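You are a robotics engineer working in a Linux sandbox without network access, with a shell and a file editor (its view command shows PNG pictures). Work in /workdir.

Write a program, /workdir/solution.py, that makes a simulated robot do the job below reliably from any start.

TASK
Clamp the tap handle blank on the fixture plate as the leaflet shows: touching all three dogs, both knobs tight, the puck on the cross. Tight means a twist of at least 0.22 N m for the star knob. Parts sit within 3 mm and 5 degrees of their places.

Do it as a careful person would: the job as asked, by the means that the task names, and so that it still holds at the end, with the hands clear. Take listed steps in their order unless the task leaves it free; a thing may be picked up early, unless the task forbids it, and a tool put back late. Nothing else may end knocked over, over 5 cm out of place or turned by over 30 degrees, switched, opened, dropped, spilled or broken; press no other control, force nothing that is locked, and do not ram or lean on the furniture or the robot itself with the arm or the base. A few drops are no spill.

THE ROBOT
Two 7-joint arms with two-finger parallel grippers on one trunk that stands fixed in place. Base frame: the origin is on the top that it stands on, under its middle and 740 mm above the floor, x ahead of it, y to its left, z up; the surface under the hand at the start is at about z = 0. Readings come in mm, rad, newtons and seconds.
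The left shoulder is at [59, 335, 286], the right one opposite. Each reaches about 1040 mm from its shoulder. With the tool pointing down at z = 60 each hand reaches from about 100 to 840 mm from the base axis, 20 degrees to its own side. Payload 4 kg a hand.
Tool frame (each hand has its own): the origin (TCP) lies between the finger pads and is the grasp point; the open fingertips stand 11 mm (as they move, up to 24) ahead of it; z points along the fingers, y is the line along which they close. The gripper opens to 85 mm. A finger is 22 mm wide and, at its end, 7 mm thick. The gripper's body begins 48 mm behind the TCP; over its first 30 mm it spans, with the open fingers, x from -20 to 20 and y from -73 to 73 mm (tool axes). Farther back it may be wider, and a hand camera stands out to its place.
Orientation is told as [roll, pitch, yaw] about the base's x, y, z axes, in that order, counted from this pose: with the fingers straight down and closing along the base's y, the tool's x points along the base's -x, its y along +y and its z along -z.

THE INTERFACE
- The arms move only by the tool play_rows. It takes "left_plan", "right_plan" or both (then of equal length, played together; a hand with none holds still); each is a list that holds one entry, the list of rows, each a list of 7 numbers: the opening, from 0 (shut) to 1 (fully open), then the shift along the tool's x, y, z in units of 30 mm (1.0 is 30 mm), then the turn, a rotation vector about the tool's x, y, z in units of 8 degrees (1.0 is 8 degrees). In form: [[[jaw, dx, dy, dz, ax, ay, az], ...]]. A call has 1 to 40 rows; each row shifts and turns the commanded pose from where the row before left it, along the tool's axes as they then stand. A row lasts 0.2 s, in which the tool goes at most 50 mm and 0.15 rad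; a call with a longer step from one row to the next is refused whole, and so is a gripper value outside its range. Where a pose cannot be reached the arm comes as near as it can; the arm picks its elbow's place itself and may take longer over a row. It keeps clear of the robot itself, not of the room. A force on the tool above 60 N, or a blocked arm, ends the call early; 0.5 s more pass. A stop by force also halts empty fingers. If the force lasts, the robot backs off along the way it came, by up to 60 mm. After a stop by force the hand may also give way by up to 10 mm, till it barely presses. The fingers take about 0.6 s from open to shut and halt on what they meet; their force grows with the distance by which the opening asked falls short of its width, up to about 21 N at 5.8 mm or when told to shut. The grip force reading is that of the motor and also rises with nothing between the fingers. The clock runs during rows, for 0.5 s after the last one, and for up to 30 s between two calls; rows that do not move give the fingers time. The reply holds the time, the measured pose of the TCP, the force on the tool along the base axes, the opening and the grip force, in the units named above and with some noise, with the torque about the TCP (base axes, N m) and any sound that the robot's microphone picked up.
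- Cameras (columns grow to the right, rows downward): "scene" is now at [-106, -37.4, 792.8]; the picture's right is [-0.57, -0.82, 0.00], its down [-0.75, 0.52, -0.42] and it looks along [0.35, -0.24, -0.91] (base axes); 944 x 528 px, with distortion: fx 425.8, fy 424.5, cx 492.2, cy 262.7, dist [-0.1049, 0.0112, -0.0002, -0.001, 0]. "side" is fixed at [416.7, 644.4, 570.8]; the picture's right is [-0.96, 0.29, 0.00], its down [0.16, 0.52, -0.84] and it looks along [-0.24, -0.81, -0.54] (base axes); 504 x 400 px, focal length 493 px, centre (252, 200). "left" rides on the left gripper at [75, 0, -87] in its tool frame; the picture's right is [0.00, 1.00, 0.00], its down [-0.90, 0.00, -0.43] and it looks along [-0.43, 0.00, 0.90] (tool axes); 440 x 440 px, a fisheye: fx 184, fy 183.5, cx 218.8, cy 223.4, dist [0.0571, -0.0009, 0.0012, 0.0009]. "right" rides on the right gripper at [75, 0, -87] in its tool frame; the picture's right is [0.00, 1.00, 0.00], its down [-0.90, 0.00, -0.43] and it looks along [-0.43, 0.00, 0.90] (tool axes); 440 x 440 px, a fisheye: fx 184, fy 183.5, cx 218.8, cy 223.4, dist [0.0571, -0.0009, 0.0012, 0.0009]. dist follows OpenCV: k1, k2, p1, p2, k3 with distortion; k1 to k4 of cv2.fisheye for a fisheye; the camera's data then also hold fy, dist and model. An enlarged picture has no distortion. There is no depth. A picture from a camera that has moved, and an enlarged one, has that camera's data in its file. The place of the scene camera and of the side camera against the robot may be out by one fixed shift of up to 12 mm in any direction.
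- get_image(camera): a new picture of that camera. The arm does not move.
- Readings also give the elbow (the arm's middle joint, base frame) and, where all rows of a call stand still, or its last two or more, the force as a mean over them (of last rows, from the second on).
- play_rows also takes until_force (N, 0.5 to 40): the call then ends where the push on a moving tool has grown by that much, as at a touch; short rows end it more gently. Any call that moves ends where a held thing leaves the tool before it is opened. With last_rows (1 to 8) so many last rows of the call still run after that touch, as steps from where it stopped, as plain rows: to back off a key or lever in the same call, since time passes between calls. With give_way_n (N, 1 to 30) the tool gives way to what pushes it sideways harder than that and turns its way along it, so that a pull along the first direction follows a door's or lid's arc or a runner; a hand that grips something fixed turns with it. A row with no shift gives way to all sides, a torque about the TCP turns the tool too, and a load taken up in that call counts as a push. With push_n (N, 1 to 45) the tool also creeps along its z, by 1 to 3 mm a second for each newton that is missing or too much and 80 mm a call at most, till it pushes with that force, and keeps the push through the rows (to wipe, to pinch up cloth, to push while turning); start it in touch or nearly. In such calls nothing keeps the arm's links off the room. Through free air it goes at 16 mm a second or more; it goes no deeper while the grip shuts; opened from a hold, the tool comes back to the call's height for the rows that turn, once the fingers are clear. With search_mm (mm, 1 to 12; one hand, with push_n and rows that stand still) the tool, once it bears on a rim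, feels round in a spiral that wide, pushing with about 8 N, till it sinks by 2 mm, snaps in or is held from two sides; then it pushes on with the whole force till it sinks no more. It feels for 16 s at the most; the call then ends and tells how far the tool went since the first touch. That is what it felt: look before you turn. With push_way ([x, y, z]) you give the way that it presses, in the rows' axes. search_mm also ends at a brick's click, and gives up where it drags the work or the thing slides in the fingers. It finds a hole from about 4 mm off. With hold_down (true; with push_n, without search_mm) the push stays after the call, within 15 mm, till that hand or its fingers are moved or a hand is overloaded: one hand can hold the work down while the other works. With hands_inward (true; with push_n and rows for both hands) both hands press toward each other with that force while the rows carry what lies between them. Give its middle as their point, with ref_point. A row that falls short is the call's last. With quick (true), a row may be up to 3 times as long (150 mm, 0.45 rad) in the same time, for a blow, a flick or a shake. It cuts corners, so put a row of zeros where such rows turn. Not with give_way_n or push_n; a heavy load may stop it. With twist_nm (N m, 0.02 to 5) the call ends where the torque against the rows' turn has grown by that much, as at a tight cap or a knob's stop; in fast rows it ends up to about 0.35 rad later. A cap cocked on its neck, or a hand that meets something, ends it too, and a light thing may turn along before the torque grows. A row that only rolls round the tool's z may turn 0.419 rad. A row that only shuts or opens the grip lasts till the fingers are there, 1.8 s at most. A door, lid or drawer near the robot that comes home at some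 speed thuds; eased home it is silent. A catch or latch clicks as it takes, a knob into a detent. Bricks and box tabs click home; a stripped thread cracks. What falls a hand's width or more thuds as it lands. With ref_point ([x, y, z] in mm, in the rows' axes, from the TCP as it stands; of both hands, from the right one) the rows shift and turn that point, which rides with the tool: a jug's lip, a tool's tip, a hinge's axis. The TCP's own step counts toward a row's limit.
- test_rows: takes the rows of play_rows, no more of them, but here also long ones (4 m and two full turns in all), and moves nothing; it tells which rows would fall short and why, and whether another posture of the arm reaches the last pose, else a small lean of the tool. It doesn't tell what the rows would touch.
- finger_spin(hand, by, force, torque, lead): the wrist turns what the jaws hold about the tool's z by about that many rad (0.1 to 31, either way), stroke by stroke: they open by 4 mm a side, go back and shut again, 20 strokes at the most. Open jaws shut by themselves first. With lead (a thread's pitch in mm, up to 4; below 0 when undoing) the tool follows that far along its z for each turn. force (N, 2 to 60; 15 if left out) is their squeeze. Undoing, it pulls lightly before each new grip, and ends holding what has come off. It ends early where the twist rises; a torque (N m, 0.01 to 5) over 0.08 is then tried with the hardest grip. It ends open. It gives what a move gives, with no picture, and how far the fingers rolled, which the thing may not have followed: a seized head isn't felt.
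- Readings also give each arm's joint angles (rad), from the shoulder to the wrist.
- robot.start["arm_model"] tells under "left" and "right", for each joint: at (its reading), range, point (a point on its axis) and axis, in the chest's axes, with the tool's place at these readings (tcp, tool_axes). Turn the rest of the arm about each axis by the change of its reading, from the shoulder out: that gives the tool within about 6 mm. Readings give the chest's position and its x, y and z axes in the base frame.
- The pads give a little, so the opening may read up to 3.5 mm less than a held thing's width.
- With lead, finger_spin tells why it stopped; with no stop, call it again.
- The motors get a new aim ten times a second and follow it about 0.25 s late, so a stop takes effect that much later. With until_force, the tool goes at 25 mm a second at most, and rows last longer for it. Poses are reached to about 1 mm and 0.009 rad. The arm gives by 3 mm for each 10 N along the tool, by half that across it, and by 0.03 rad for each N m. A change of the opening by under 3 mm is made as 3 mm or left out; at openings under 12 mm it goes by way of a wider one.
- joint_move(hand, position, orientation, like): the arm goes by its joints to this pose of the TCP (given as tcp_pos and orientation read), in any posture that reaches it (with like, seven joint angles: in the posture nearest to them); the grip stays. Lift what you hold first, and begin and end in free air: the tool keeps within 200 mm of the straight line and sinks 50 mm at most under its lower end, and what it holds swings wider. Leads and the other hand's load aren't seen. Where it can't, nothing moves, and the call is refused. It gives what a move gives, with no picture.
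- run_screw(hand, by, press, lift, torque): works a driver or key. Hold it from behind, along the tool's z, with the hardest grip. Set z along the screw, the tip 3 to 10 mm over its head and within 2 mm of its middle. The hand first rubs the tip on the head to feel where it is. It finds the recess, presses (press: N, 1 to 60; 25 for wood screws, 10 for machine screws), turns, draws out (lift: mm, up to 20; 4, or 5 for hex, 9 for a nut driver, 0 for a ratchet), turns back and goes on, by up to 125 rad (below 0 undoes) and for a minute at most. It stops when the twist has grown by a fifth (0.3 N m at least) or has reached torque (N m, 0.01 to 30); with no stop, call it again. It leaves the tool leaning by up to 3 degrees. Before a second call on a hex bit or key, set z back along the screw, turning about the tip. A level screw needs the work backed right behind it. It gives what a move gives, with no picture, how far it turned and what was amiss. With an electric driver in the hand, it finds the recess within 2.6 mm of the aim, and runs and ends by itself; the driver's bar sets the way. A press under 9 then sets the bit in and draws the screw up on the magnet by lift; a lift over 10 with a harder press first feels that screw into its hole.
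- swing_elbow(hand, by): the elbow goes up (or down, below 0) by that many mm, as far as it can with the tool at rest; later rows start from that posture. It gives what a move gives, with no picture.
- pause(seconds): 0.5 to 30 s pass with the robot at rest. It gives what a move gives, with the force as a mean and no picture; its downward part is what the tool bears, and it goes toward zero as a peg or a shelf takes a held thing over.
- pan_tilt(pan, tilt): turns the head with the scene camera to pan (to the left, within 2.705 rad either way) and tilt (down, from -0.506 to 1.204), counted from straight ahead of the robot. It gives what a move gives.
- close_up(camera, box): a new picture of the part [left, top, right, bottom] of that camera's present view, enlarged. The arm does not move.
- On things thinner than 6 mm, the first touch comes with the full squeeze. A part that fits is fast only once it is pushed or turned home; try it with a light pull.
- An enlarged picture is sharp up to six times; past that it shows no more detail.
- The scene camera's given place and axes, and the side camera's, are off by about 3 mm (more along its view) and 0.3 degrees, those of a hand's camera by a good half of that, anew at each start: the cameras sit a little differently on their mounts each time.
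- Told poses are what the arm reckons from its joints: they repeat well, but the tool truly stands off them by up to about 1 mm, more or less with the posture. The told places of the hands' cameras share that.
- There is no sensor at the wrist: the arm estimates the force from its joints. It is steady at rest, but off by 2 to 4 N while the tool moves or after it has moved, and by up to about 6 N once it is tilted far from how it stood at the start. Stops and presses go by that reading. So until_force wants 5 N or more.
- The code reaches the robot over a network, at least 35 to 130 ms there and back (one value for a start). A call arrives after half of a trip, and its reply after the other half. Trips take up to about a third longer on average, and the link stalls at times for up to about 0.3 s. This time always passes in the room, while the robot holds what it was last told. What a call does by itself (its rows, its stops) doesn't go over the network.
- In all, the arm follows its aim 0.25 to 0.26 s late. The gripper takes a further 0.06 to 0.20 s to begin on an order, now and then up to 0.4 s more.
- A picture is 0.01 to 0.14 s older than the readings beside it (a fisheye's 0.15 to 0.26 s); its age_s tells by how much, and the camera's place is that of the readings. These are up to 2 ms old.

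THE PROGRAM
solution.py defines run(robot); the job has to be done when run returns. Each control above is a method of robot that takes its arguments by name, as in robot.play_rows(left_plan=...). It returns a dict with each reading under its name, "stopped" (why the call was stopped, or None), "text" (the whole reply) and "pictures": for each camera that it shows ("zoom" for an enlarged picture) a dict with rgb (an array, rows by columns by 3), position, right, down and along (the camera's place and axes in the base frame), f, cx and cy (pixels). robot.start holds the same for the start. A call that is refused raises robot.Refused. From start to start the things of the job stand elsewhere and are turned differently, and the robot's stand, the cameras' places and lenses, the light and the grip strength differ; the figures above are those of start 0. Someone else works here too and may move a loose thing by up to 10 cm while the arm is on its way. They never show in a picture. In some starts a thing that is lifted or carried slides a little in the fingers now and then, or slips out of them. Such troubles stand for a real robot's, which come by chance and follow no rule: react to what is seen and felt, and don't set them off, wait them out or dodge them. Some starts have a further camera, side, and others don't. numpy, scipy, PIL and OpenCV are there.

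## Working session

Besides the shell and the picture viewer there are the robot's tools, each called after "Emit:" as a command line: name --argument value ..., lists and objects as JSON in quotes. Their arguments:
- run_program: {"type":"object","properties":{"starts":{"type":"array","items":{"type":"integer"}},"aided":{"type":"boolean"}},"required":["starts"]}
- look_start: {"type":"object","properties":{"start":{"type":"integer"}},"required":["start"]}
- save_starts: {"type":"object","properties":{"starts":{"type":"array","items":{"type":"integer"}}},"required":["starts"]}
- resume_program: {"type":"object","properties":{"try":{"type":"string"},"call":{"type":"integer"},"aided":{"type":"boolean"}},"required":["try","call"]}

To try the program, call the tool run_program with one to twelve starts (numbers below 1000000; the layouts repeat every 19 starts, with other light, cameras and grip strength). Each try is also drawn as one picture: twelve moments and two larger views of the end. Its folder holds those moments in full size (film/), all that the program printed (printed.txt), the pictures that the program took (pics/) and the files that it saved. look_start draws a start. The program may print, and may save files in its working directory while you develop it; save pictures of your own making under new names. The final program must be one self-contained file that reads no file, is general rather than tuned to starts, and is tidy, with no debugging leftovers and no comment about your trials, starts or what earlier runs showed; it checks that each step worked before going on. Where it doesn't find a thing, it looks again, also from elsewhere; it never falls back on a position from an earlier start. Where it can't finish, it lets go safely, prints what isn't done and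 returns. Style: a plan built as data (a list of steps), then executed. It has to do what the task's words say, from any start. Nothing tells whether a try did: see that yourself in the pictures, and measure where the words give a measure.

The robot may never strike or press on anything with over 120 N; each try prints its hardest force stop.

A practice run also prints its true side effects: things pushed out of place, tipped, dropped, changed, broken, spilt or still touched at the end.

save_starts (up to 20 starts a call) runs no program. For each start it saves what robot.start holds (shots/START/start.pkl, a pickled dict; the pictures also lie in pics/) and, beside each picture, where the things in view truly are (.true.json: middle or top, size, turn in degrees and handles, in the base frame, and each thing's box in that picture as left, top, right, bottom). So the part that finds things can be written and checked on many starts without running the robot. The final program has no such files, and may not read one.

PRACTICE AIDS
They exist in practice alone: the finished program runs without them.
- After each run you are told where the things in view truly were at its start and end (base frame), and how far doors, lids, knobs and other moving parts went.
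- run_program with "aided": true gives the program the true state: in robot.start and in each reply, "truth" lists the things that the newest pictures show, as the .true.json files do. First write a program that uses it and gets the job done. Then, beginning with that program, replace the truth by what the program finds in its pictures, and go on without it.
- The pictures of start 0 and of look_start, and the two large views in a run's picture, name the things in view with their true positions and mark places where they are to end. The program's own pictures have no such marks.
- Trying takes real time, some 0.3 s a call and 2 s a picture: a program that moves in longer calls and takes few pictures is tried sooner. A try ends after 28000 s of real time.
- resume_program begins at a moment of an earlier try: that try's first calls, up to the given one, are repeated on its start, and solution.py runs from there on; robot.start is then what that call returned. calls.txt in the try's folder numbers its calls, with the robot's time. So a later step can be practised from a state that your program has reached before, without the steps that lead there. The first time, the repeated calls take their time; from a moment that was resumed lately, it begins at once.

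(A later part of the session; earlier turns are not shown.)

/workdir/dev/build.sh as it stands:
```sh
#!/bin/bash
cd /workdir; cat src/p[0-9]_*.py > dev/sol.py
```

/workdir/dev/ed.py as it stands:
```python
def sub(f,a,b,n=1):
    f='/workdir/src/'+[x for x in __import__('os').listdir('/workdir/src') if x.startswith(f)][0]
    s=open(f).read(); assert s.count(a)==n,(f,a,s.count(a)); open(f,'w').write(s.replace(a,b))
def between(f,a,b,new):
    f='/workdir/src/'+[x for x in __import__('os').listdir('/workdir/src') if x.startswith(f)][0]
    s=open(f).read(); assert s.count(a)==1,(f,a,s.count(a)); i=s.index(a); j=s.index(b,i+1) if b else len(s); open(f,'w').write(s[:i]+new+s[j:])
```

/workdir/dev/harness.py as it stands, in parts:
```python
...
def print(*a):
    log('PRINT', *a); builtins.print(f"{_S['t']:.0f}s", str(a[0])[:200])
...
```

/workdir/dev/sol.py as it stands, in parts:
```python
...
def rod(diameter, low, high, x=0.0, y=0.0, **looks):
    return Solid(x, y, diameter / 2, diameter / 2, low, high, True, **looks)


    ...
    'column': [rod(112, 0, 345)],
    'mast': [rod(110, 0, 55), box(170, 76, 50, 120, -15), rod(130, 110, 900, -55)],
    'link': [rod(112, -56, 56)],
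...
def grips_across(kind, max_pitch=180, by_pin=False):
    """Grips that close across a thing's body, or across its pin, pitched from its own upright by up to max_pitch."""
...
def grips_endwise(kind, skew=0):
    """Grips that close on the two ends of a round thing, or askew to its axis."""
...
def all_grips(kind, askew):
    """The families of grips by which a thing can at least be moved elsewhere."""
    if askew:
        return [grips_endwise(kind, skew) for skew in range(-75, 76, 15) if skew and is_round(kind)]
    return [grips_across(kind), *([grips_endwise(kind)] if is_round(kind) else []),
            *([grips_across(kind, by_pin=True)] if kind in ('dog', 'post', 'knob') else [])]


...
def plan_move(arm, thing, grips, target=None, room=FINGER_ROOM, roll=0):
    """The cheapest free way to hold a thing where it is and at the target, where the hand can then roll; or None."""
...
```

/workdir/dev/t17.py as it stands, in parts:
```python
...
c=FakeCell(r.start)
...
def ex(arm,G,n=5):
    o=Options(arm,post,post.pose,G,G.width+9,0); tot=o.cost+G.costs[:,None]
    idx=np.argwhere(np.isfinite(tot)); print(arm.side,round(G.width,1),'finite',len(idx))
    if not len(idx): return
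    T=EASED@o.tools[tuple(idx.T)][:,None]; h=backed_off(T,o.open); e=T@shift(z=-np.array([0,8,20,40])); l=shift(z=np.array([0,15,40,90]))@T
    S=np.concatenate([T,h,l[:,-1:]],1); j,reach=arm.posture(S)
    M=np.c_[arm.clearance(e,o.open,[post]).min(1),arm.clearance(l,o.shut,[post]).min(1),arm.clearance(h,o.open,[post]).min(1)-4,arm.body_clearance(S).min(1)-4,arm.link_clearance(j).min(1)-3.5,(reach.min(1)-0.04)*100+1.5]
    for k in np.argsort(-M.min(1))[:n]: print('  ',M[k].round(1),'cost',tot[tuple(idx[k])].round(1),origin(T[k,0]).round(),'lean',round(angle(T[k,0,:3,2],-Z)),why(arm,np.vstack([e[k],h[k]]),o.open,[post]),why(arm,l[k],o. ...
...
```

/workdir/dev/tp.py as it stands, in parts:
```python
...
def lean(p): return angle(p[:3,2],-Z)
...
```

```bash
cd /workdir; cat src/p5*.py
```

```text
# ---------------------------------------------------------------- finding things by their edges

COLOURS = {  # how well a pixel's log(red/green) and log(green/blue) fit a material, from 0 to 1
    'brass': lambda rg, gb: (gb - 0.45) / 0.2,
    'grey': lambda rg, gb: (0.33 - np.abs(rg + gb)) / 0.12,
    'blue': lambda rg, gb: (-rg - gb - 0.2) / 0.2,
    'steel': lambda rg, gb: (rg + gb + 0.4) / 0.2,
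    'red': lambda rg, gb: (rg - 0.4) / 0.2,
    'plywood': lambda rg, gb: (rg + gb - 0.15) / 0.15,
    'fibreboard': lambda rg, gb: np.minimum(gb - rg - 0.01, gb - 0.1) / 0.06,
    'walnut': lambda rg, gb: np.minimum(rg - gb + 0.09, rg - 0.13) / 0.06,
}
DIRECTIONS = 12


class View:
    """An enlarged picture, reduced to its sharp edges and its colours."""

    def __init__(self, camera, picture):
        self.camera, self.told = camera, picture_pose(picture)
        self.focal, self.middle = picture['f'], np.array([picture['cx'], picture['cy']])
        self.rgb = picture['rgb']
        self.size = np.array(self.rgb.shape[1::-1])
        self.hidden = np.zeros(self.rgb.shape[:2], np.uint8)
        smooth = cv2.GaussianBlur(self.rgb.astype(np.float32), (0, 0), 0.8)
        light = cv2.GaussianBlur(smooth, (0, 0), 3) + 15
        across, down = cv2.Sobel(smooth, -1, 1, 0) / light, cv2.Sobel(smooth, -1, 0, 1) / light
        xx, xy, yy = (cv2.transform(a * b, np.ones((1, 3))) for a, b in ((across, across), (across, down), (down, down)))
        self.normal = 0.5 * np.arctan2(2 * xy, xx - yy)
        slope = np.sqrt(xx + yy)
        rows, columns = np.indices(slope.shape, np.float32)
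        cos, sin = np.cos(self.normal), np.sin(self.normal)
        far_back, back, ahead, far_ahead = (
            cv2.remap(slope, columns + step * cos, rows + step * sin, cv2.INTER_LINEAR, borderMode=cv2.BORDER_REPLICATE)
            for step in (-3, -1, 1, 3))
        self.offset = (ahead - back) / np.maximum(2 * (2 * slope - ahead - back), 1e-6)
        noise = np.percentile(slope[::3, ::3], 30)
        crest = np.maximum(slope - (far_back + far_ahead) / 2 - 0.7 * noise, 0) * (np.abs(self.offset) < 0.7)
        self.strength = crest / (crest + 1.5 * noise + 0.01)

    @property
    def pose(self):
        return self.told @ self.camera.correction

    @property
    def eye(self):
        return origin(self.pose)

    def project(self, points):
        local = carry(inverse(self.pose), points)
        return self.middle + self.focal * local[..., :2] / np.maximum(local[..., 2:], 1)

    def rays(self, pixels):
        return np.c_[(pixels - self.middle) / self.focal, np.ones(len(pixels))] @ self.pose[:3, :3].T

    def onto_level(self, rays, height):
        return self.eye[:2] + rays[:, :2] * (height - self.eye[2]) / np.minimum(rays[:, 2:], -0.05)

    def cover(self, balls):
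        """Marks what the balls (base frame) hide."""
        depth = carry(inverse(self.pose), balls[:, :3])[:, 2]
        for pixel, radius, z in zip(self.project(balls[:, :3]), balls[:, 3], depth):
            if z > radius + 10:
                cv2.circle(self.hidden, tuple(map(int, pixel)), int(self.focal * (radius + 1) / z), 1, -1)

    def cover_things(self, things):
        for thing in things:
            for solid in SOLIDS[thing.kind]:
                corners = carry(thing.pose, np.vstack(rims_of(solid)))
                corners = corners[carry(inverse(self.pose), corners)[:, 2] > 60]
                if len(corners):
                    cv2.fillConvexPoly(self.hidden, cv2.convexHull(self.project(corners).astype(np.int32)), 1)

    def without(self, things):
        """The same view with the edges of these things taken out."""
        view = copy.copy(self)
        view.strength = self.strength.copy()
        for thing in things:
            points = outline(thing.kind, thing.pose, self.eye, 1.5)[0]
            radius = int(1.5 + self.focal / norm(thing.centre - self.eye))
            for pixel in self.project(points[self.shows(points)]).astype(int).tolist():
                cv2.circle(view.strength, pixel, radius, 0, -1)
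        return view

    def footprint(self, nearest):
        """The corners of the part of the table that the view takes in."""
        places = self.onto_level(self.rays(self.size * np.array([[0, 0], [0, 1], [1, 0], [1, 1]])), 20)
        return np.clip([places.min(0), places.max(0)], [nearest, -830], [640, 830])

    def index(self, pixels):
        column, row = np.moveaxis(np.clip(np.rint(pixels), 0, self.size - 1).astype(int), -1, 0)
        return row, column

    def shows(self, points):
        pixels = self.project(points)
        return ((pixels > 2) & (pixels < self.size - 3)).all(-1) & (self.hidden[self.index(pixels)] == 0)

    def colour_fit(self, colour, points):
        logs = np.log(self.rgb[self.index(self.project(points))] + 8.0) - self.camera.cast
        return np.clip(COLOURS[colour](logs[..., 0] - logs[..., 1], logs[..., 1] - logs[..., 2]), 0, 1)

    def edge_maps(self, corner, shape, cell, height):
        """The edges as seen on a level grid, one map for each direction, each edge spread by a cell."""
        rows, columns = np.nonzero((self.strength > 0.15) & (self.hidden == 0))
        pixels, normal = np.c_[columns, rows], self.normal[rows, columns]
        places = self.onto_level(self.rays(pixels), height)
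        cells = np.rint((places - corner) / cell).astype(int)
        inside = ((cells >= 0) & (cells < shape)).all(1)
        along = self.onto_level(self.rays((pixels + np.c_[-np.sin(normal), np.cos(normal)])[inside]), height)
        maps = np.zeros((DIRECTIONS, *shape), np.float32)
        np.maximum.at(maps, (direction_of(along - places[inside]), *cells[inside].T), self.strength[rows, columns][inside])
        maps = np.maximum(maps, 0.8 * np.maximum(np.roll(maps, 1, 0), np.roll(maps, -1, 0)))
        maps = np.array([0.3 * layer + 0.7 * cv2.dilate(layer, np.ones((3, 3))) for layer in maps])
        return maps - 0.6 * maps.mean(0)

    def match(self, points, tangents, reach):
        """For model edges: their normals, how far along these the picture's edges lie, and how good these are."""
        sight = points - self.eye
        normals = unit(np.cross(sight, tangents))
        pixels = self.project(points)
        along = unit(self.project(points + 0.1 * tangents) - pixels)
        across = along[:, ::-1] * [1, -1]
        per_mm = ((self.project(points + 0.1 * normals) - pixels) * across).sum(1)[:, None] / 0.1
        steps = np.linspace(-2, 2, int(np.clip(5 * reach * np.median(np.abs(per_mm)), 7, 61)) | 1) * reach
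        index = self.index(pixels[:, None] + (steps * per_mm)[..., None] * across[:, None])
        normal = np.stack([np.cos(self.normal[index]), np.sin(self.normal[index])], -1)
        found = np.stack(index[::-1], -1) + np.clip(self.offset[index], -1, 1)[..., None] * normal
        gaps = ((found - pixels[:, None]) * across[:, None]).sum(-1) / per_mm
        quality = self.strength[index] * (normal * across[:, None]).sum(-1) ** 12 * np.exp(-0.5 * (gaps / reach) ** 2)
        best = np.arange(len(points)), quality.argmax(1)
        return normals, gaps[best], quality[best]


def direction_of(vectors):
    return np.rint(np.arctan2(vectors[:, 1], vectors[:, 0]) / np.pi * DIRECTIONS).astype(int) % DIRECTIONS


def outline(kind, pose, eye, spacing):
    """Evenly spread points on the edges of a thing that show from the eye, and the edges' directions there."""
    eye = carry(inverse(pose), eye[None])[0]
    starts, ends = [], []
    for solid in SOLIDS[kind]:
        upper, lower = rims_of(solid)
        sides = np.diff(lower, axis=0)
        facing = (eye[0] - lower[:-1, 0]) * sides[:, 1] > (eye[1] - lower[:-1, 1]) * sides[:, 0]
        corners = (facing != np.roll(facing, 1)) | (facing & (not solid.round))
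        for a, b, shown in ((upper, upper[1:], facing | (eye[2] > solid.high)),
                            (lower, lower[1:], facing | (eye[2] < solid.low)), (upper, lower[:-1], corners)):
            starts.append(a[:-1][shown])
            ends.append(b[shown])
    for line in MARKS.get(kind, ()):
        if eye[2] > line[0, 2]:
            starts.append(line[:-1])
            ends.append(line[1:])
    starts, edges = np.vstack(starts), np.vstack(ends) - np.vstack(starts)
    lengths = norm(np.cross(edges, unit(eye - starts))) + 1e-6
    total = np.cumsum(lengths)
    marks = np.arange(spacing / 2, total[-1], spacing)
    which = np.searchsorted(total, marks)
    points = starts[which] + edges[which] * (1 - (total[which] - marks) / lengths[which])[:, None]
    sight = sight_lines(points, eye)
    shown = np.min([solid_distance(solid, sight).min(1) for solid in SOLIDS[kind]], 0) > -0.3
    return carry(pose, points[shown]), unit(edges[which][shown]) @ pose[:3, :3].T


def sight_lines(points, eye):
    return points[:, None] + unit(eye - points)[:, None] * np.array([1.5, 3, 6, 10, 15, 21, 28, 36, 46, 58])[:, None]


@functools.cache
def skin_of(kind):
    """A kind's colour, and points just inside the solids that have it."""
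    solids = [solid for solid in SOLIDS[kind] if solid.colour]
    points = []
    for solid in solids:
        rim = np.vstack([rim[:-1:max(1, len(rim) // 6)] for rim in rims_of(solid)])
        inward = [solid.x, solid.y, (solid.low + solid.high) / 2] - rim
        points.append(rim + 0.05 * inward + 1.5 * unit(inward))
    return (solids[0].colour, np.vstack(points)) if solids else (None, None)


def search(kind, views, rests, low, high, heights, cell, count):
    """The likeliest poses of a kind with its middle between the places low and high and at one of the heights."""
    height, middle = np.mean(heights), Thing(kind, np.eye(4)).centre
    border = int((EXTENT[kind] * (2 if kind == 'leaflet' else 1) + np.ptp(heights)) / cell) + 4
    inner = np.ceil((high - low) / cell).astype(int) + 1
    corner, shape = low - border * cell, inner + 2 * border
    colour, skin = skin_of(kind)
    level = np.stack([*grid(*(corner[i] + cell * np.arange(shape[i]) for i in range(2))), np.full(shape.prod(), height)], -1)
    layers = [[*view.edge_maps(corner, shape, cell, height),
               (view.colour_fit(colour, level) - 1).reshape(shape).astype(np.float32) if colour else None]
              for view in views]
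    centre = np.r_[(low + high) / 2, height]
    slack = int(np.ptp(heights) / 2 / cell) + 1
    found = []
    for rest in rests:
        pose = shift(*centre) @ rest @ shift(*-middle)
        totals = np.zeros((len(heights), *inner), np.float32)
        for view, maps in zip(views, layers):
            points, tangents = outline(kind, pose, view.eye, max(2.5 * cell, EXTENT[kind] / 12))
            places = view.onto_level(points - view.eye, height)
            directions = direction_of(view.onto_level(points + 0.1 * tangents - view.eye, height) - places)
            parts = [(places, directions, 1 / (len(places) + 6))]
            if colour:
                parts.append((view.onto_level(carry(pose, skin) - view.eye, height), [DIRECTIONS] * len(skin), 0.4 / len(skin)))
            score = 0
            for places, channels, weight in parts:
                cells = np.clip(np.rint((places - centre[:2]) / cell).astype(int) + border - slack, 0, 2 * (border - slack))
                total = np.zeros(inner + 2 * slack, np.float32)
                for channel, (i, j) in zip(channels, cells.tolist()):
                    total += maps[channel][i:i + len(total), j:j + total.shape[1]]
                score = score + weight * total
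            slant = (centre - view.eye)[:2] / (view.eye[2] - height)
            for total, z in zip(totals, heights):
                i, j = np.clip(np.rint(slant * (z - height) / cell).astype(int) + slack, 0, 2 * slack)
                total += score[i:i + inner[0], j:j + inner[1]]
        best = totals.max(0)
        for _ in range(min(count, 4)):
            i, j = np.unravel_index(best.argmax(), best.shape)
            place = np.r_[low + cell * np.array([i, j]), heights[totals[:, i, j].argmax()]]
            found.append((best[i, j] / len(views), shift(*(place - centre)) @ pose))
            near = int(12 / cell)
            best[max(0, i - near):i + near, max(0, j - near):j + near] = -9
    return sorted(found, key=lambda item: -item[0])


def in_sight(points, thing, view, world):
    """Which points of a thing lie in a view, with no other thing before them."""
    shown = view.shows(points)
    if world:
        shown &= world.distance_to_things(sight_lines(points, view.eye), ignore=[thing]).min(1) > -1
    return shown


def evidence(thing, view, world, reach):
    """The thing's edges that the view can show, matched with the picture's; and the share of all edges that they are."""
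    points, tangents = outline(thing.kind, thing.pose, view.eye, np.clip(EXTENT[thing.kind] / 35, 1, 4))
    shown = in_sight(points, thing, view, world)
    if not shown.any():
        return points[:0], points[:0], points[:0, 0], points[:0, 0], 0.0
    return points[shown], *view.match(points[shown], tangents[shown], reach), shown.mean()


def support(thing, views, world=None):
    """How well the views bear a thing's pose out (0 to 1), and the share of its edges that they can show."""
    matches = [evidence(thing, view, world, 0.25 + 0.7 * norm(thing.centre - view.eye) / view.focal) for view in views]
    quality = np.concatenate([match[3] for match in matches])
    score = quality.sum() / (len(quality) + 10)
    colour, skin = skin_of(thing.kind)
    if colour:
        points = carry(thing.pose, skin)
        fits = np.concatenate([view.colour_fit(colour, points)[in_sight(points, thing, view, world)] for view in views])
        score *= min(1, 0.3 + 1.4 * fits.mean()) if len(fits) else 1
    for view, ((height, colour), side) in itertools.product(views, zip(FACES.get(thing.kind, ()), (1, -1))):
        points = carry(thing.pose, circle(14, 0, 0, height))
        shown = in_sight(points, thing, view, world)
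        if shown.any() and angle(view.eye - thing.centre, side * thing.pose[:3, 2]) < 70:
            score *= 0.65 + 0.35 * view.colour_fit(colour, points[shown]).mean()
    return score, max(match[4] for match in matches)


ANY_WAY = np.eye(6)
LEVEL = np.eye(6)[[0, 1, 2, 5]]
SLIDING = np.eye(6)[[0, 1, 5]]
REACHES = (10, 8, 6, 5, 4, 3, 2, 1.4, 1.0, 0.7, 0.5, 0.4)  # how far off edges are looked for, round by round


def fit(thing, views, freedom, world=None, off=2):
    """Moves a thing within its freedom (rows of shifts and turns) until its edges lie on those of the views."""
    for reach in REACHES[REACHES.index(off):]:
        points, normals, gaps, quality = (np.concatenate(parts) for parts in
                                          zip(*(evidence(thing, view, world, reach)[:4] for view in views)))
        jacobian = np.c_[normals, np.cross(points - thing.centre, normals) / 20] @ freedom.T
        step = robust_step(jacobian, gaps, quality, reach, 0.15 * np.eye(len(freedom))) @ freedom
        thing.pose = shift(*step[:3]) @ thing.pose
        thing.turn_by(step[3:] / 20)
    return thing


def robust_step(jacobian, gaps, quality, reach, damping, pull=0.0):
    weights = quality
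    for _ in range(3):
        step = np.linalg.solve(jacobian.T * weights @ jacobian + damping, jacobian.T * weights @ gaps + pull)
        weights = quality / (1 + ((gaps - jacobian @ step) / (0.5 * reach)) ** 2)
    return step


def calibrate(plate, views, world=None):
    """Finds the plate's place together with how the cameras of the views sit on their mounts."""
    cameras = list(dict.fromkeys(view.camera for view in views))
    prior = np.concatenate([[0, 0, 0]] + [camera.stiffness for camera in cameras])
    for reach in REACHES[3:]:
        jacobians, gaps, weights = [], [], []
        for view in views:
            points, normals, gap, quality, _ = evidence(plate, view, world, reach)
            jacobian = np.zeros((len(points), len(prior)))
            jacobian[:, :3] = np.c_[normals, np.cross(points - plate.centre, normals)] @ SLIDING.T
            first, axes = 3 + 6 * cameras.index(view.camera), view.pose[:3, :3]
            jacobian[:, first:first + 6] = -np.c_[normals @ axes, np.cross(points - view.eye, normals) @ axes]
            jacobians.append(jacobian)
            gaps.append(gap)
            weights.append(quality)
        state = np.concatenate([[0, 0, 0]] + [np.r_[origin(camera.correction), rotation_between(np.eye(4), camera.correction)]
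                                              for camera in cameras])
        step = robust_step(np.vstack(jacobians), np.concatenate(gaps), np.concatenate(weights), reach,
                           np.diag(prior + 1e-3), -prior * state)
        plate.pose = shift(*step[:2]) @ plate.pose @ turn(Z, np.degrees(step[2]))
        for camera, change in zip(cameras, step[3:].reshape(-1, 6)):
            camera.correction = camera.correction @ frame(spin(change[3:]), change[:3])


@dataclass(frozen=True)
class Sweep:
    """How an overview is searched for a kind."""
    rests: np.ndarray
    height: float  # of the thing's centre
    cell: float
    window: float  # the width searched with one perspective, as a share of the eye's height
    nearest: float = -50.0  # how far ahead of the robot the search begins


SWEEPS = {
    'plate': Sweep(turn(Z, np.arange(0, 360, 3.0)), 9, 3, 1.0),
    'board': Sweep(turn(Z, np.arange(0, 360, 3.0)), 6, 3, 1.0),
    'leaflet': Sweep(turn(Z, np.arange(-20, 21, 2.0)) @ turn(Y, -59.0), 131, 4, 0.12, 420),
    'blank': Sweep(turn(Z, np.arange(0, 180, 2.0)), 32, 3, 0.6),
    'strip': Sweep(turn(Z, np.arange(0, 180, 2.0)), 24, 3, 1.0),
    'bar': Sweep(turn(Z, np.arange(0, 360, 5.0)), 26, 2.5, 0.6),
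    'puck': Sweep(attitudes((0, 40, 110), 45), 20, 2, 0.35),
    'dog': Sweep(np.vstack([attitudes((0, 45), 45), attitudes((95,), 20)]), 24, 2, 0.2),
    'knob': Sweep(np.vstack([attitudes((0,), spins=range(0, 60, 15)), attitudes((45,), 45, (0, 30))]), 24, 2, 0.25),
    'post': Sweep(np.vstack([attitudes((0, 45), 45), attitudes((95,), 15)]), 26, 2, 0.18),
}
CLOSE_RESTS = {
    'puck': attitudes((0, 35, 60, 90, 120, 150, 180), 20),
    'dog': attitudes((0, 25, 48, 70, 90, 105, 180), 15),
    'knob': np.vstack([attitudes((0, 180), spins=range(0, 60, 10)), attitudes((30, 52), 20, (0, 20, 40)),
                       attitudes((90, 135), 20, (30,))]),
    'post': attitudes((0, 25, 48, 70, 90, 102, 180), 15),
}
CONFIRMED = 0.42  # the support from which a thing counts as found
MISTAKABLE = {'strip': 0.62}  # what is easily seen in the edges of other things needs more
CONVINCING = 0.5  # the support from which no other pose is tried for a thing that is where it was expected


def sightings(kind, views, world=None):
    """Rough guesses of where things of a kind are in overviews, the likeliest first."""
    sweep, found = SWEEPS[kind], []
    for view in views:
        low, high = view.footprint(sweep.nearest)
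        counts = np.ceil((high - low) / (sweep.window * view.eye[2])).astype(int)
        for index in np.ndindex(*counts):
            first, last = (low + (high - low) * (np.array(index) + side) / counts for side in (0, 1))
            found += [(score, Thing(kind, pose), view) for score, pose in
                      search(kind, [view], sweep.rests, first, last, [sweep.height], sweep.cell, PARTS.get(kind, 1))]
    guesses = []
    for score, guess, view in sorted(found, key=lambda item: -item[0]):
        if score < 0.13 or len(guesses) == 8:
            break
        if world and is_round(kind):
            bring_into_sight(guess, view, world)
        if all(norm(guess.centre - other.centre) > min(EXTENT[kind] / 2, 40) for other in guesses):
            guesses.append(guess)
    return guesses


def bring_into_sight(guess, view, world):
    """What is seen where a flat part would hide it has to lie on that part."""
    steps = np.arange(0, 80, 2.0)[:, None] * unit(view.eye - guess.centre)
    hidden = World(thing for thing in world.things if thing.kind in ('blank', 'strip', 'bar')).distance_to_things(guess.centre + steps) < 0
    if hidden.any():
        guess.pose = shift(*(steps[hidden][-1] + steps[5])) @ guess.pose


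def levelled(thing):
    """A copy of a thing that is turned upright."""
    level = copy.copy(thing)
    level.turn_by(np.radians(tilt(thing.pose)) * unit(np.cross(thing.pose[:3, 2], Z)))
    return level


def identify(guess, views, world):
    """The pose that close views from several sides bear out best for a thing near the guess, with its support."""
    kind, place = guess.kind, guess.centre
    if is_round(kind):
        rests, reach, cell, off = CLOSE_RESTS[kind], 20, 1.2, 2
    else:
        yaws, pitches, rolls = grid(heading(guess.pose) + np.add.outer(range(0, SYMMETRY[kind], 180), range(-6, 7, 2)).ravel(),
                                    (0, -6, 6, -13, 13), (0, -20, 20))
        rests, reach, cell, off = turn(Z, yaws) @ turn(Y, pitches) @ turn(X, rolls), 25, 2.0, 3
    heights = np.arange(max(4, place[2] - 22), place[2] + 23, 2.0)
    things = [Thing(kind, pose) for _, pose in search(kind, views, rests, place[:2] - reach, place[:2] + reach, heights, cell, 1)[:7]]
    if kind == 'bar':
        things.append(copy.copy(things[0]))
        things[-1].turn_by(np.pi * things[0].pose[:3, 2])
    rated = []
    for thing in things:
        rated.append((support(fit(thing, views, ANY_WAY, world, off), views, world)[0], thing))
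        if tilt(thing.pose) < (8 if is_round(kind) else 15):
            level = fit(levelled(thing), views, LEVEL, world, off)
            rated.append((support(level, views, world)[0] * 1.12, level))
    return best_of(rated)
```

```bash
cd /workdir; cat dev/t18.py; cat dev/tp.py; cat dev/harness.py; ls runs | tail -5
```

```text
from tp import *
import rl
r=rl.Run('037',97); rng=np.random.default_rng(0)
for i in range(10):
    c=FakeCell(r.start)
    for t in r.world(321).things: c.world.add(t)
    post=[t for t in c.world.all('post') if tilt(t.pose)>60][0]
    if i: post.turn_by(Z*rng.normal(0,0.05)); post.pose=shift(*rng.normal(0,[1.5,1.5,0.7]))@post.pose
    w=W2(c,PLAN[1:-1]); t0=time.time(); m=w.parking_move(post,False)
    if m: T=m.start@m.grip; print(m.arm.side,round(m.cost,1),round(m.grips.width),round(lean(T)),round(lean(m.target@m.grip)),origin(T).round(),m.arm.body_clearance(T).round(1),m.arm.posture(T)[1].round(2),bool(m.arm.route(backed_off(T,gripper_balls(m.opening)))),round(time.time()-t0,1))
    else: print(None)
from tq import *
import sys
WS={**pickle.load(open('worlds0.pkl','rb')),**pickle.load(open('worlds1.pkl','rb'))}
def lean(p): return angle(p[:3,2],-Z)
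class W2(Worker):
    def pick(s,m):
        s.m=m
        if not m.arm.resting: pass
        for a in s.cell.arms:
            if a is not m.arm: s.cell.put(a,a.rest)
        h=backed_off(m.start@m.grip,gripper_balls(m.opening)); m.arm.opening=m.opening
        r=m.arm.route(h)
        if not r: print('R1',origin(m.arm.pose),m.arm.joints,origin(h),m.arm.posture(h)[0],why(m.arm,np.array([h]),m.arm.balls(),[]),m.arm.link_clearance(m.arm.posture(h)[0]),m.arm.link_clearance(m.arm.joints),m.arm.clearance(np.array([m.arm.pose,h]),m.arm.balls(),floor=70))
        s.cell.put(m.arm,h)
        s.world.things.remove(m.thing); m.arm.held=m.thing; m.arm.hold=inverse(m.grip); s.cell.reply[m.arm.side+'_width']=m.grips.width
        p=m.start@m.grip; s.cell.put(m.arm,shift(z=max(30,HIGH-lowest(p,m.arm.balls())))@p)
        g=m.target@m.grip; h=shift(z=max(ENTRY.get(m.thing.kind,0)+15,HIGH-lowest(g,m.arm.balls())))@g
        r2=m.arm.route(h); s.cell.put(m.arm,h)
        s.out.append(f"{m.thing.kind}{m.arm.side[0].upper()}{m.cost:.0f}({lean(p):.0f}>{lean(g):.0f})"+("E" if m.grips.width!=WIDTHS[m.thing.kind] else "")+('' if r else '!r1')+('' if r2 else '!r2'))
    def seat(s,a,t): return True
    def lower(s,a,t,e=0): s.out[-1]='PARK:'+s.out[-1]
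    def release(s,a):
        t=a.held; a.held=None; t.pose=s.m.target
        if tilt(t.pose)<60 and tilt(t.pose)>1: t=levelled(t); t.pose[2,3]=18
        s.world.add(t); a.opening=s.m.opening; s.cell.put(a,backed_off(s.m.target@s.m.grip,a.balls()))
    def tryreach(s,g):
        p=s.world.plate; m=cheapest(plan_move(arm,p,g,room=0) for arm in s.cell.arms_for(origin(p.pose@g.tools[0])))
        if not m: return 'NONE'
        for a in s.cell.arms:
            if a is not m.arm: s.cell.put(a,a.rest)
        m.arm.opening=m.opening; h=backed_off(m.start@m.grip,m.arm.balls()); r=m.arm.route(h); s.cell.put(m.arm,h)
        return f"{m.arm.side[0]}{m.cost:.0f}/{lean(m.start@m.grip):.0f}"+('' if r else '!r')
    def snug(s,step):
        t=s.occupant(step); t.pose=s.place_of(step); o=[]
        for spot,f in SHOVES:
            o.append(s.tryreach(grips_at(np.r_[np.add(step.place[:2],spot),FLUSH]-18*turn(Z,f)[:3,0],f)))
        o.append(s.tryreach(grips_at((22,36.1,FLUSH),90,55,77)))
        s.out.append('SN['+' '.join(o)+']'); s.finished.add(step)
    def square(s,step):
        s.out.append('SQ'+s.tryreach(grips_at(origin(step.pose@shift(-44,0,2)),0,24,46))); s.finished.add(step)
    def verify(s,step): s.finished.add(step)
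    def tighten(s,step):
        t=s.occupant(step)
        for stroke in (240, 180, 120, 60):
            if m := cheapest(plan_move(arm, t, grips_across(t.kind,0), room=13, roll=stroke) for arm in s.cell.arms_for(t.centre)): break
        s.out.append(f"tight{m.arm.side[0]}{stroke}" if m else 'NOTIGHT'); t.pose=s.place_of(step); s.finished.add(step)
for st in sorted(WS)[int(sys.argv[1])::2] if __name__=='__main__' else []:
    t0=time.time(); c=FakeCell(WS[st]['start'])
    for k,p in WS[st]['things']: c.world.add(Thing(k,p))
    plan=PLAN[1:-1]; w=W2(c,plan); w.out=[]
    for i in range(40):
        u=[s for s in plan if not w.is_done(s)]
        if not u: break
        try: getattr(w,u[0].action)(u[0])
        except Trouble as e: w.out.append('TROUBLE '+str(e)); break
    print(st%19,*w.out,round(time.time()-t0,1),flush=True)


# ======================= development harness (not part of the final program)
import builtins, time, traceback, pickle, resource
np.set_printoptions(precision=1, suppress=True, linewidth=220)
_logf = open('log.txt', 'a')
_S = dict(t=0, truth=[], n=0, pics=0, fmax=0)
def log(*a): builtins.print(f"[{_S['t']:6.1f} c{_S['n']}]", *a, file=_logf, flush=True)
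def print(*a):
    log('PRINT', *a); builtins.print(f"{_S['t']:.0f}s", str(a[0])[:200])
_NAMES={'fixture plate':'plate','brass stop dog':'dog','fiberboard spoil strip':'strip','walnut tap handle blank':'blank','touch-off puck':'puck','heel post':'post','clamp bar':'bar','star knob':'knob','fixture leaflet':'leaflet','pin board':'board'}
_ZC=dict(dog=4.25,post=9.25,knob=11.5,puck=8,strip=4,blank=12,bar=6,plate=35,board=14,leaflet=0)
def _mid(t): return carry(t.pose, np.array([[-4.5*(t.kind=='bar'),0,_ZC[t.kind]]]))[0]
def _true(t):
    c=[x for x in _S['truth'] if _NAMES.get(x['name'])==t.kind]
    if not c: return 'no truth'
    x=min(c,key=lambda x:norm(np.array(x['centre'])-_mid(t)))
    return f"err {_mid(t)-x['centre']} trueT{x['tilt']} yaw{x['yaw']}"
def _d(t): return f"{t.kind} {_mid(t)} T{tilt(t.pose):.1f} h{heading(t.pose):.1f}"
class _Proxy:
    def __init__(s, r): s.r=r; s.start=r.start; s.Refused=r.Refused
    def __getattr__(s, name):
        f=getattr(s.r,name)
        def g(**k):
            r=f(**k); _S['n']+=1; _S['t']=r.get('time_s',_S['t'])
            if r.get('truth') is not None: _S['truth']=r['truth']
            if name=='swing_elbow': log('   SWING',k,np.array(r[k['hand']+'_joint angles']),np.array(r[k['hand']+'_elbow']),np.array(r[k['hand']+'_tcp_pos']),r['stopped'])
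            if name=='close_up': _S['pics']+=1; log('   pic',_S['pics'],k)
            for h in('left','right'):
                if h+'_plan' in k and name=='test_rows':
                    if 'fall short' in r['text']: log('   TEST',r['text'][:200])
                elif h+'_plan' in k:
                    rows=k[h+'_plan'][0]; F=np.array(r[h+'_wrist_force'])
                    snd={a:b for a,b in r.items() if any(w in a for w in('sound','hear','micro'))}
                    if 'left the tool' in (r['stopped'] or ''): log('SLIP',r['text'][:120])
                    log('   ',h[0].upper(),len(rows),'jaw',round(rows[-1][0]*85),{a:(np.round(b,2).tolist() if isinstance(b,list) else b) for a,b in k.items() if 'plan' not in a} or '','->',np.array(r[h+'_tcp_pos']),np.degrees(r[h+'_orientation']),'F',F,'Tz',r[h+'_ft_torque'][2],'w',r[h+'_width'],'j',np.array(r[h+'_joint angles']),(r['stopped'] or '')[:150],snd or '')
                    if snd and any(snd.values()): _S.setdefault('sounds',[]).append((round(_S['t']),*snd.values()))
            return r
        return g
def _wrap(cls,name,pre=None,post=None):
    f=getattr(cls,name) if cls else globals()[name]
    def g(*a,**k):
        x=pre(*a,**k) if pre else None
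        r=f(*a,**k)
        if post: post(r,x,*a,**k)
        return r
    if cls: setattr(cls,name,g)
    else: globals()[name]=g
def _dump(w):
    c=w.cell
    d=dict(things=[(t.kind,t.pose) for t in w.world.things],area=w.world.area,fin=[i for i,s in enumerate(PLAN) if s in w.finished],start=_S['start'],
        cams=[(k.mount,k.correction) for k in (c.arms[0].camera,c.arms[1].camera,c.scene)],open=[a.opening for a in c.arms])
    _S.setdefault('states',{})[_S['n']]=d; pickle.dump(_S['states'],open('states.pkl','wb'))
def _stock():
    return ' '.join(f"{_NAMES[x['name']]}{[int(c) for c in x['centre']]}y{x['yaw']:.0f}t{x['tilt']}".replace(', ',',') for x in _S['truth'] if _NAMES.get(x['name']) in('dog','blank','strip','plate'))
for _a in('survey','put','snug','square','tighten','verify','check'):
    _wrap(Worker,_a,lambda s,step:(_dump(s),log('STEP',step,'cpu',round(time.process_time()))))
_wrap(Worker,'shove',lambda s,st,sp,f:log(' SHOVE',sp,f),lambda r,x,*a:log(' SHOVED',_stock()))
_wrap(Worker,'pinch',lambda s,p,f,w:log(' PINCH',p,f),lambda r,x,*a:log(' PINCHED',_stock()))
_wrap(Worker,'seat',None,lambda r,x,s,arm,t:log(' SEAT',r,arm.held.kind,_true(Thing(arm.held.kind,arm.pose@arm.hold))))
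_wrap(Scout,'locate',lambda *a:_S.__setitem__('sups',[]),lambda r,x,s,t,p:log(' LOCATE',t.kind,'off',origin(inverse(s.world.plate.pose@p)@t.pose)[:2],round(r[1],1),_true(t),_S['sups'],'pic',_S['pics']))
_wrap(Worker,'loosen',lambda s,st:log(' LOOSEN',st))
_wrap(Worker,'pick',lambda s,m:log(' PICK',m.arm.side,_d(m.thing),'cost',round(m.cost,1),'width',round(m.grips.width,1),'lean',round(angle((m.start@m.grip)[:3,2],-Z)),round(angle((m.target@m.grip)[:3,2],-Z)),'to',origin(m.target)))
_wrap(Worker,'park_one',lambda s,t:log(' PARK',[_d(x) for x in t]))
_wrap(Worker,'put_aside',lambda s,a:log(' PUT ASIDE'))
def _hold(r,old,s,arm):
    t=Thing(arm.held.kind,arm.pose@arm.hold); ch=arm.hold@inverse(old); o=Thing(t.kind,arm.pose@old)
    log(' HOLD',t.kind,'shift',(t.centre-o.centre)@arm.pose[:3,:3],'turn',np.degrees(rotation_between(np.eye(4),ch)),'| old',_true(o),'| new',_true(t),'sup',_S['sups'][0],max(_S['sups'][1:]),'pic',_S['pics'])
_wrap(Worker,'check_hold',lambda s,arm:(_S.__setitem__('sups',[]),arm.hold.copy())[1],_hold)
_wrap(None,'support',None,lambda r,x,t,*a:_S.setdefault('sups',[]).append(round(float(r[0]),2)))
_wrap(Worker,'lower',lambda s,*a:s.world.plate.pose.copy(),lambda r,x,s,*a:log(' LOWER left',round(r,1),'plate moved',origin(s.world.plate.pose-x)[:2],round(heading(s.world.plate.pose)-heading(x),2)))
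_wrap(Worker,'start_thread',None,lambda r,x,s,arm:log(' THREAD',r,_true(Thing('knob',arm.pose@arm.hold)),_stock()))
_wrap(Arm,'can_follow',None,lambda r,x,s,*p:r or log(' CANNOT FOLLOW',origin(p[0]),s.body_clearance(np.array(p))))
_wrap(Worker,'feel_for_hole',None,lambda r,x,*a:log(' SEARCH sank',round(r,1)))
_wrap(Worker,'gaps',None,lambda r,x,s,st:log(' GAPS',st.kind,r.round(2).tolist(),'pic',_S['pics'],'dog tilts',[_true(s.occupant(d))[-20:].split('trueT')[-1].split()[0] for d in PLAN if d.kind=='dog']))
_wrap(None,'identify',None,lambda r,x,*a:log('  identify',round(r[0],2),_d(r[1])))
_wrap(Scout,'inspect',lambda s,g,**k:(log(' INSPECT',_d(g),k),_S.__setitem__('sups',[]))[0],lambda r,x,*a,**k:log('  found',_d(r),_true(r),_S['sups'][:1]) if r else log('  NOT found'))
_wrap(Scout,'review',lambda s,v,t=None:(_S.__setitem__('sups',[]),t and t.centre)[1],lambda r,x,s,v,t=None:log(' REVIEW',*((t.kind,'moved',t.centre-x,_true(t)) if t else ()),_S['sups'],'lost',[_d(q) for q in s.world.lost]))
_wrap(Scout,'follow_plate',lambda s,v:(_S.__setitem__('sups',[]),s.world.plate.pose)[1],lambda r,x,s,v:log(' PLATE',_S['sups'],'elev',round(90-angle(v.pose[:3,2],-Z)),'moved',origin(s.world.plate.pose-x)[:2],_true(s.world.plate)))
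_wrap(Scout,'find_fixture',None,lambda r,x,s,k,w,sh:log(' FIXTURE',_d(r),_true(r)))
_wrap(Scout,'survey',None,lambda r,x,s,**k:log(' SURVEY',[(_d(t),_true(t)) for t in s.world.things]))
_wrap(Scout,'overview',lambda *a,**k:log(' OVERVIEW'))
_wrap(Scout,'hand_view',lambda s,p,h,**k:log(' HANDVIEW',p,h))
_g=Worker.gaps
def _forced(s,st):
    r=_g(s,st)
    if FORCE_REDO and st.action=='verify' and not s.tries[st] and int(s.cell.robot.start['left_tcp_pos'][0])%3!=0: log(' FORCED REDO'); return r+2
    return r
Worker.gaps=_forced; FORCE_REDO=True
_run=run
def run(robot):
    t0=time.time()
    proxy=_Proxy(robot)
    if 'arm_model' in robot.start: _S['start']={k:v for k,v in robot.start.items() if k!='truth'}
    else: exec(open('/workdir/dev/resume.py').read(),globals()); _resume(proxy)
    try: _run(proxy)
    except BaseException:
        log(traceback.format_exc()); builtins.print(traceback.format_exc()[-300:])
    builtins.print(f"sim {_S['t']:.0f}s real {time.time()-t0:.0f}s cpu {time.process_time():.0f}s calls {_S['n']} pics {_S['pics']} mem {resource.getrusage(0).ru_maxrss//1024}",_S.get('sounds',''))
037_start109
037_start97
037_start98
038_start116
038_start97
```

View /workdir/start0/pics/000_scene.png

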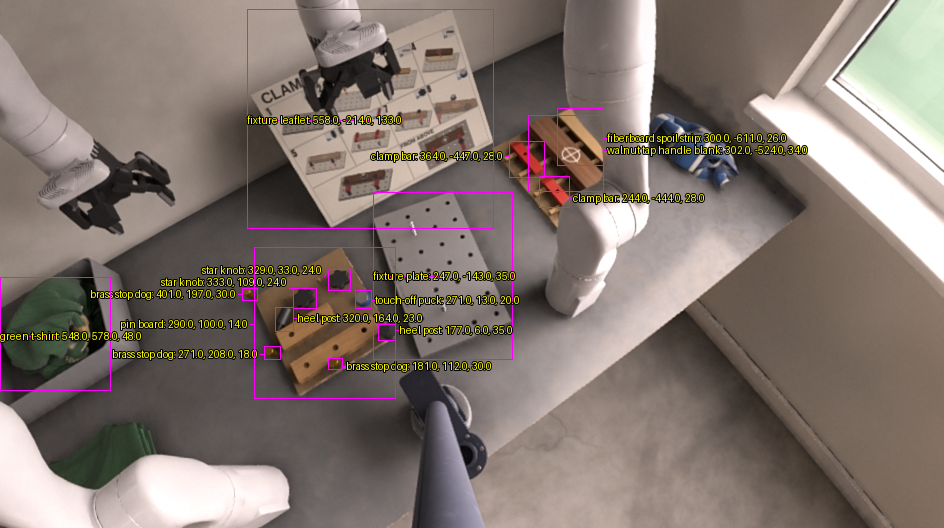

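```bash
cd /workdir; cp -r src /tmp/src_038; cat > /tmp/e.py <<'EOF'
import sys; sys.path.insert(0,'/workdir/dev')
from ed import *
sub('p2',"rod(130, 110, 900, -55)","rod(84, 110, 900, -55)")
EOF
python /tmp/e.py; bash dev/build.sh; cd dev; timeout 500 python t18.py; cat t19.py
```

```text
left 17.2 10 45 0 [110. 246.  28.] 2.1 0.2 True 1.9
left 17.1 10 45 0 [110. 247.  28.] 1.1 0.2 True 1.8
right 18.1 10 22 21 [119. 258.  32.] -1.3 0.33 True 2.0
left 17.2 10 45 0 [107. 244.  28.] 2.6 0.21 True 1.8
right 15.8 10 16 21 [119. 256.  31.] 2.4 0.69 True 2.1
left 16.1 10 45 0 [109. 246.  29.] 2.2 0.2 True 1.9
right 17.2 10 22 21 [121. 256.  31.] 0.2 0.34 True 1.9
None
right 17.5 10 22 21 [119. 255.  31.] -0.3 0.32 True 1.8
right 18.1 10 22 21 [120. 257.  31.] -1.4 0.34 True 1.8
from tq import *
import json
im=cv2.imread('../runs/038_start97/film/'+sorted(__import__('os').listdir('../runs/038_start97/film'))[4]); print(im.shape)
out,start=pickle.load(open('../runs/033_start2/probe.pkl','rb'))
import re
c=FakeCell(start); arms={a.side:a for a in c.arms}; b=gripper_balls(85.); pts=[]
for side,mast,a,q,op,t,oj in out:
    m=re.search(r'row 3 \(row 3: (.*?); short by ([\d.]+) mm and ([\d.]+)',t)
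    if 'every row' in t: p=q
    elif m and 'fall short: row 3' in t and float(m[3])==0: p=shift(*(unit(origin(a-q))*float(m[2])))@q
    else: continue
    pts.append(carry_balls(p,b))
P=np.vstack(pts)
for z0 in range(0,400,40):
    Q=P[(P[:,2]>z0)&(P[:,2]<=z0+40)]
    if len(Q):
        d=norm(Q[:,:2]-[-55,0])-Q[:,3]; k=d.argmin(); print(z0,'nearest reached to (-55,0):',d[k].round(),Q[k].round())
s=cv2.imread('../start0/pics/000_side.png'); h=480
cv2.imwrite('/tmp/a.png',np.hstack([cv2.resize(x,None,fx=h/x.shape[0],fy=h/x.shape[0]) for x in (im,s)]))
```

```bash
cd /workdir/dev; cat t17.py; cat tq.py; python t19.py
```

```text
from tp import *
import rl
r=rl.Run('037',97); call=321
c=FakeCell(r.start)
for t in r.world(call).things: c.world.add(t)
post=[t for t in c.world.all('post') if tilt(t.pose)>60][0]; print(post.centre,post.pose[:3,2],c.arms[0].shoulder)
def ex(arm,G,n=5):
    o=Options(arm,post,post.pose,G,G.width+9,0); tot=o.cost+G.costs[:,None]
    idx=np.argwhere(np.isfinite(tot)); print(arm.side,round(G.width,1),'finite',len(idx))
    if not len(idx): return
    T=EASED@o.tools[tuple(idx.T)][:,None]; h=backed_off(T,o.open); e=T@shift(z=-np.array([0,8,20,40])); l=shift(z=np.array([0,15,40,90]))@T
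    S=np.concatenate([T,h,l[:,-1:]],1); j,reach=arm.posture(S)
    M=np.c_[arm.clearance(e,o.open,[post]).min(1),arm.clearance(l,o.shut,[post]).min(1),arm.clearance(h,o.open,[post]).min(1)-4,arm.body_clearance(S).min(1)-4,arm.link_clearance(j).min(1)-3.5,(reach.min(1)-0.04)*100+1.5]
    for k in np.argsort(-M.min(1))[:n]: print('  ',M[k].round(1),'cost',tot[tuple(idx[k])].round(1),origin(T[k,0]).round(),'lean',round(angle(T[k,0,:3,2],-Z)),why(arm,np.vstack([e[k],h[k]]),o.open,[post]),why(arm,l[k],o.shut,[post]))
for arm in c.arms:
    pass
print(c.arms[0].limits.T)
for arm in c.arms:
  for lean in (30,45,55):
    for flip in (0,180):
        T=shift(82,260,6)@turn(Z,-7.)@turn(X,float(lean))@turn(Z,90.+flip)@DOWN@shift(z=-fingertip(45.5))
        j,room=arm.posture(T); b=gripper_balls(54.5)
        print(arm.side,lean,flip,j.round(2),room.round(2),'body',arm.body_clearance(T).round(1),'link',arm.link_clearance(j).round(),why(arm,T[None],b,[post]))
from vt import *
WS={**pickle.load(open('worlds0.pkl','rb')),**pickle.load(open('worlds1.pkl','rb'))}
def cell(lay):
    st=[s for s in WS if s%19==lay][0]; c=FakeCell(WS[st]['start'])
    for k,p in WS[st]['things']: c.world.add(Thing(k,p))
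    return c,Worker(c,PLAN[1:-1])
def why(arm,poses,balls,ignore):
    W=arm.cell.world; P=carry(poses,balls[:,:3]); out={}
    out['limits']=(W.distance_to_limits(P,0)-balls[:,3]).min()
    for t in W.things+arm.cell.trunk:
        if t in ignore: continue
        d=(World([t]).distance_to_things(P)-balls[:,3]).min(); out[t.kind]=min(out.get(t.kind,99),d)
    return {k:round(float(v),1) for k,v in out.items() if v<8}
def explain(arm,thing,pose,G,room=9,roll=0,n=6,skip=1):
    grips,costs=G.tools,G.costs
    o=Options(arm,thing,pose,G,G.width+room,roll)
    tot=o.cost+costs[:,None]; print(arm.side,thing.kind,'grips',len(grips),'finite',np.isfinite(tot).sum())
    for k in np.argsort(tot.ravel())[:n*skip:skip]:
        g,i=np.unravel_index(k,tot.shape); T=o.tools[g,i]; h=backed_off(T,o.open)
        e=np.array([*(T@shift(z=-np.array([0,8,20,40]))),h,*(T@o.rolls)]); l=shift(z=np.array([0,12,30,60,90]))@T
        print('  ',round(tot[g,i],1),origin(T),'lean',round(angle(T[:3,2],-Z)),why(arm,e,o.open,[thing]),why(arm,l,o.shut,[thing]),arm.posture(np.array([T,h,l[-1],*(T@o.rolls)]))[1],arm.link_clearance(arm.posture(np.array([T,h,l[-1]]))[0]),T[:3,2])
(400, 640, 3)
0 nearest reached to (-55,0): 71.0 [-8. 61. 33.  6.]
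40 nearest reached to (-55,0): 48.0 [-15.  37.  73.   6.]
80 nearest reached to (-55,0): 29.0 [-28.  29. 115.  10.]
120 nearest reached to (-55,0): 31.0 [-27.  29. 128.  10.]
160 nearest reached to (-55,0): 34.0 [-19.  26. 180.  10.]
200 nearest reached to (-55,0): 36.0 [  8.  -8. 225.  27.]
240 nearest reached to (-55,0): 39.0 [ 29. -12. 274.  46.]
280 nearest reached to (-55,0): 29.0 [ 14. -29. 313.  46.]
320 nearest reached to (-55,0): 39.0 [ 11.  54. 339.  46.]
360 nearest reached to (-55,0): 51.0 [ 35. -36. 385.  46.]
```

```bash
cd /workdir/dev; cat > t20.py <<'EOF'
exec(open('t17.py').read().split("for arm in c.arms:\n    pass")[0])
for arm in c.arms:
    ex(arm,grips_endwise('post'),8)
    ex(arm,grips_across('post'),4)
    for G in all_grips('post',False):
        m=plan_move(arm,post,G); print(arm.side,round(G.width),m and (round(m.cost,1),round(lean(m.start@m.grip))))
EOF
python t20.py; python t17.py
```

```text
[ 81.7 264.6  11.4] [-1.   0.1  0. ] [ 60.  329.9 285.8]
left 45.4 finite 0
left 22 finite 0
left 22 None
left 45 None
left 10 (np.float64(16.0), 45)
right 45.4 finite 61
   [-39.1 -39.1 -27.5 -43.1  16.5  13.5] cost 8.6 [ 88. 251.  30.] lean 15 {'limits': 8.0, 'column': -39.1} {'limits': 6.4, 'column': -39.1}
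   [-39.4 -39.4 -27.5 -43.4  16.5  13.2] cost 7.7 [ 88. 251.  28.] lean 15 {'limits': 6.0, 'column': -39.4} {'limits': 4.5, 'column': -39.4}
   [-40.7 -40.7 -29.9 -44.7  16.5  14.4] cost 9.0 [ 88. 253.  31.] lean 15 {'column': -40.7} {'limits': 7.2, 'column': -40.7}
   [-41.  -41.  -29.9 -45.   16.5  14.1] cost 9.1 [ 88. 254.  29.] lean 15 {'limits': 6.8, 'column': -41.0} {'limits': 5.3, 'column': -41.0}
   [-44.5 -44.5 -41.2 -48.5  16.5  30.3] cost 7.3 [ 88. 252.  31.] lean 10 {'column': -44.5} {'column': -44.5}
   [-44.6 -44.6 -41.2 -48.6  16.5  30. ] cost 6.0 [ 88. 252.  29.] lean 10 {'limits': 7.7, 'column': -44.6} {'limits': 6.1, 'column': -44.6}
   [-44.8 -44.8 -41.2 -48.8  16.5  29.6] cost 6.7 [ 88. 253.  27.] lean 10 {'limits': 5.7, 'column': -44.8} {'limits': 4.1, 'column': -44.8}
   [-45.4 -45.4 -42.9 -49.4  16.5  31.1] cost 7.7 [ 88. 255.  32.] lean 10 {'column': -45.4} {'column': -45.4}
right 22 finite 4
   [-91.8 -91.1 -67.5 -58.9 -71.6 -11.7] cost 12.2 [ 79. 265.  26.] lean 59 {'limits': -91.8, 'column': -41.9} {'limits': -91.1, 'column': -39.4}
   [-93.3 -93.3 -67.5 -58.  -71.  -11.7] cost 14.0 [ 77. 265.  27.] lean 59 {'limits': -93.3, 'column': -40.8} {'limits': -93.3, 'column': -38.5}
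   [-111.2  -91.1  -86.   -58.9  -71.6  -37.5] cost 12.2 [ 79. 265.  26.] lean 59 {'limits': -111.2, 'column': -41.9} {'limits': -91.1, 'column': -39.4}
   [-113.4  -93.3  -86.   -58.   -71.   -37.5] cost 14.0 [ 77. 265.  27.] lean 59 {'limits': -113.4, 'column': -40.8} {'limits': -93.3, 'column': -38.5}
right 22 None
right 45 None
right 10 (np.float64(18.5), 46)
[ 81.7 264.6  11.4] [-1.   0.1  0. ] [ 60.  329.9 285.8]
[[-3.1 -2.2 -3.1  0.  -3.1 -2.  -3.1]
 [ 3.1  2.2  3.1  2.5  3.1  2.   3.1]]
left 30 0 [ 1.6  0.7 -0.   2.6  0.2  0.4 -0. ] -0.03 body 8.0 link 20.0 {'limits': 2.0, 'column': 2.1}
left 30 180 [ 1.6  0.7 -0.   2.6  0.2  0.4  3.1] -0.29 body -16.7 link 20.0 {'limits': 2.0, 'column': -16.7}
left 45 0 [ 1.6  0.9 -0.   2.3  0.1  0.7 -0. ] 0.2 body 12.0 link 19.0 {'limits': -0.6, 'column': 4.2}
left 45 180 [ 1.6  0.9 -0.   2.3  0.1  0.7  3.1] -0.33 body 12.0 link 19.0 {'limits': -0.6, 'column': 4.2}
left 55 0 [ 1.6  1.  -0.   2.2  0.1  0.9 -0. ] 0.34 body -11.1 link 11.0 {'limits': -16.4, 'mast': -11.1, 'column': 5.9}
left 55 180 [ 1.6  1.  -0.   2.2  0.1  0.9  3.1] -0.33 body -11.1 link 11.0 {'limits': -2.0, 'mast': -11.1, 'column': 5.9}
right 30 0 [ 1.6  0.8 -0.   1.9  2.6  0.1  0.4] -0.89 body 8.0 link 20.0 {'limits': 2.0, 'column': 2.1}
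right 30 180 [ 1.6  0.8 -0.   1.9  2.6  0.1 -2.8] -0.89 body -16.7 link 20.0 {'limits': 2.0, 'column': -16.7}
right 45 0 [ 1.6  0.9 -0.   2.1  3.   0.7  0. ] -1.23 body 12.0 link 19.0 {'limits': -0.6, 'column': 4.2}
right 45 180 [ 1.6  0.9 -0.   2.1  3.   0.7 -3.1] -1.23 body 12.0 link 19.0 {'limits': -0.6, 'column': 4.2}
right 55 0 [ 1.6  1.  -0.   2.2  3.   1.1 -0. ] -1.24 body -11.1 link 11.0 {'limits': -16.4, 'mast': -11.1, 'column': 5.9}
right 55 180 [ 1.6  1.  -0.   2.2  3.   1.1  3.1] -1.24 body -11.1 link 11.0 {'limits': -2.0, 'mast': -11.1, 'column': 5.9}
```

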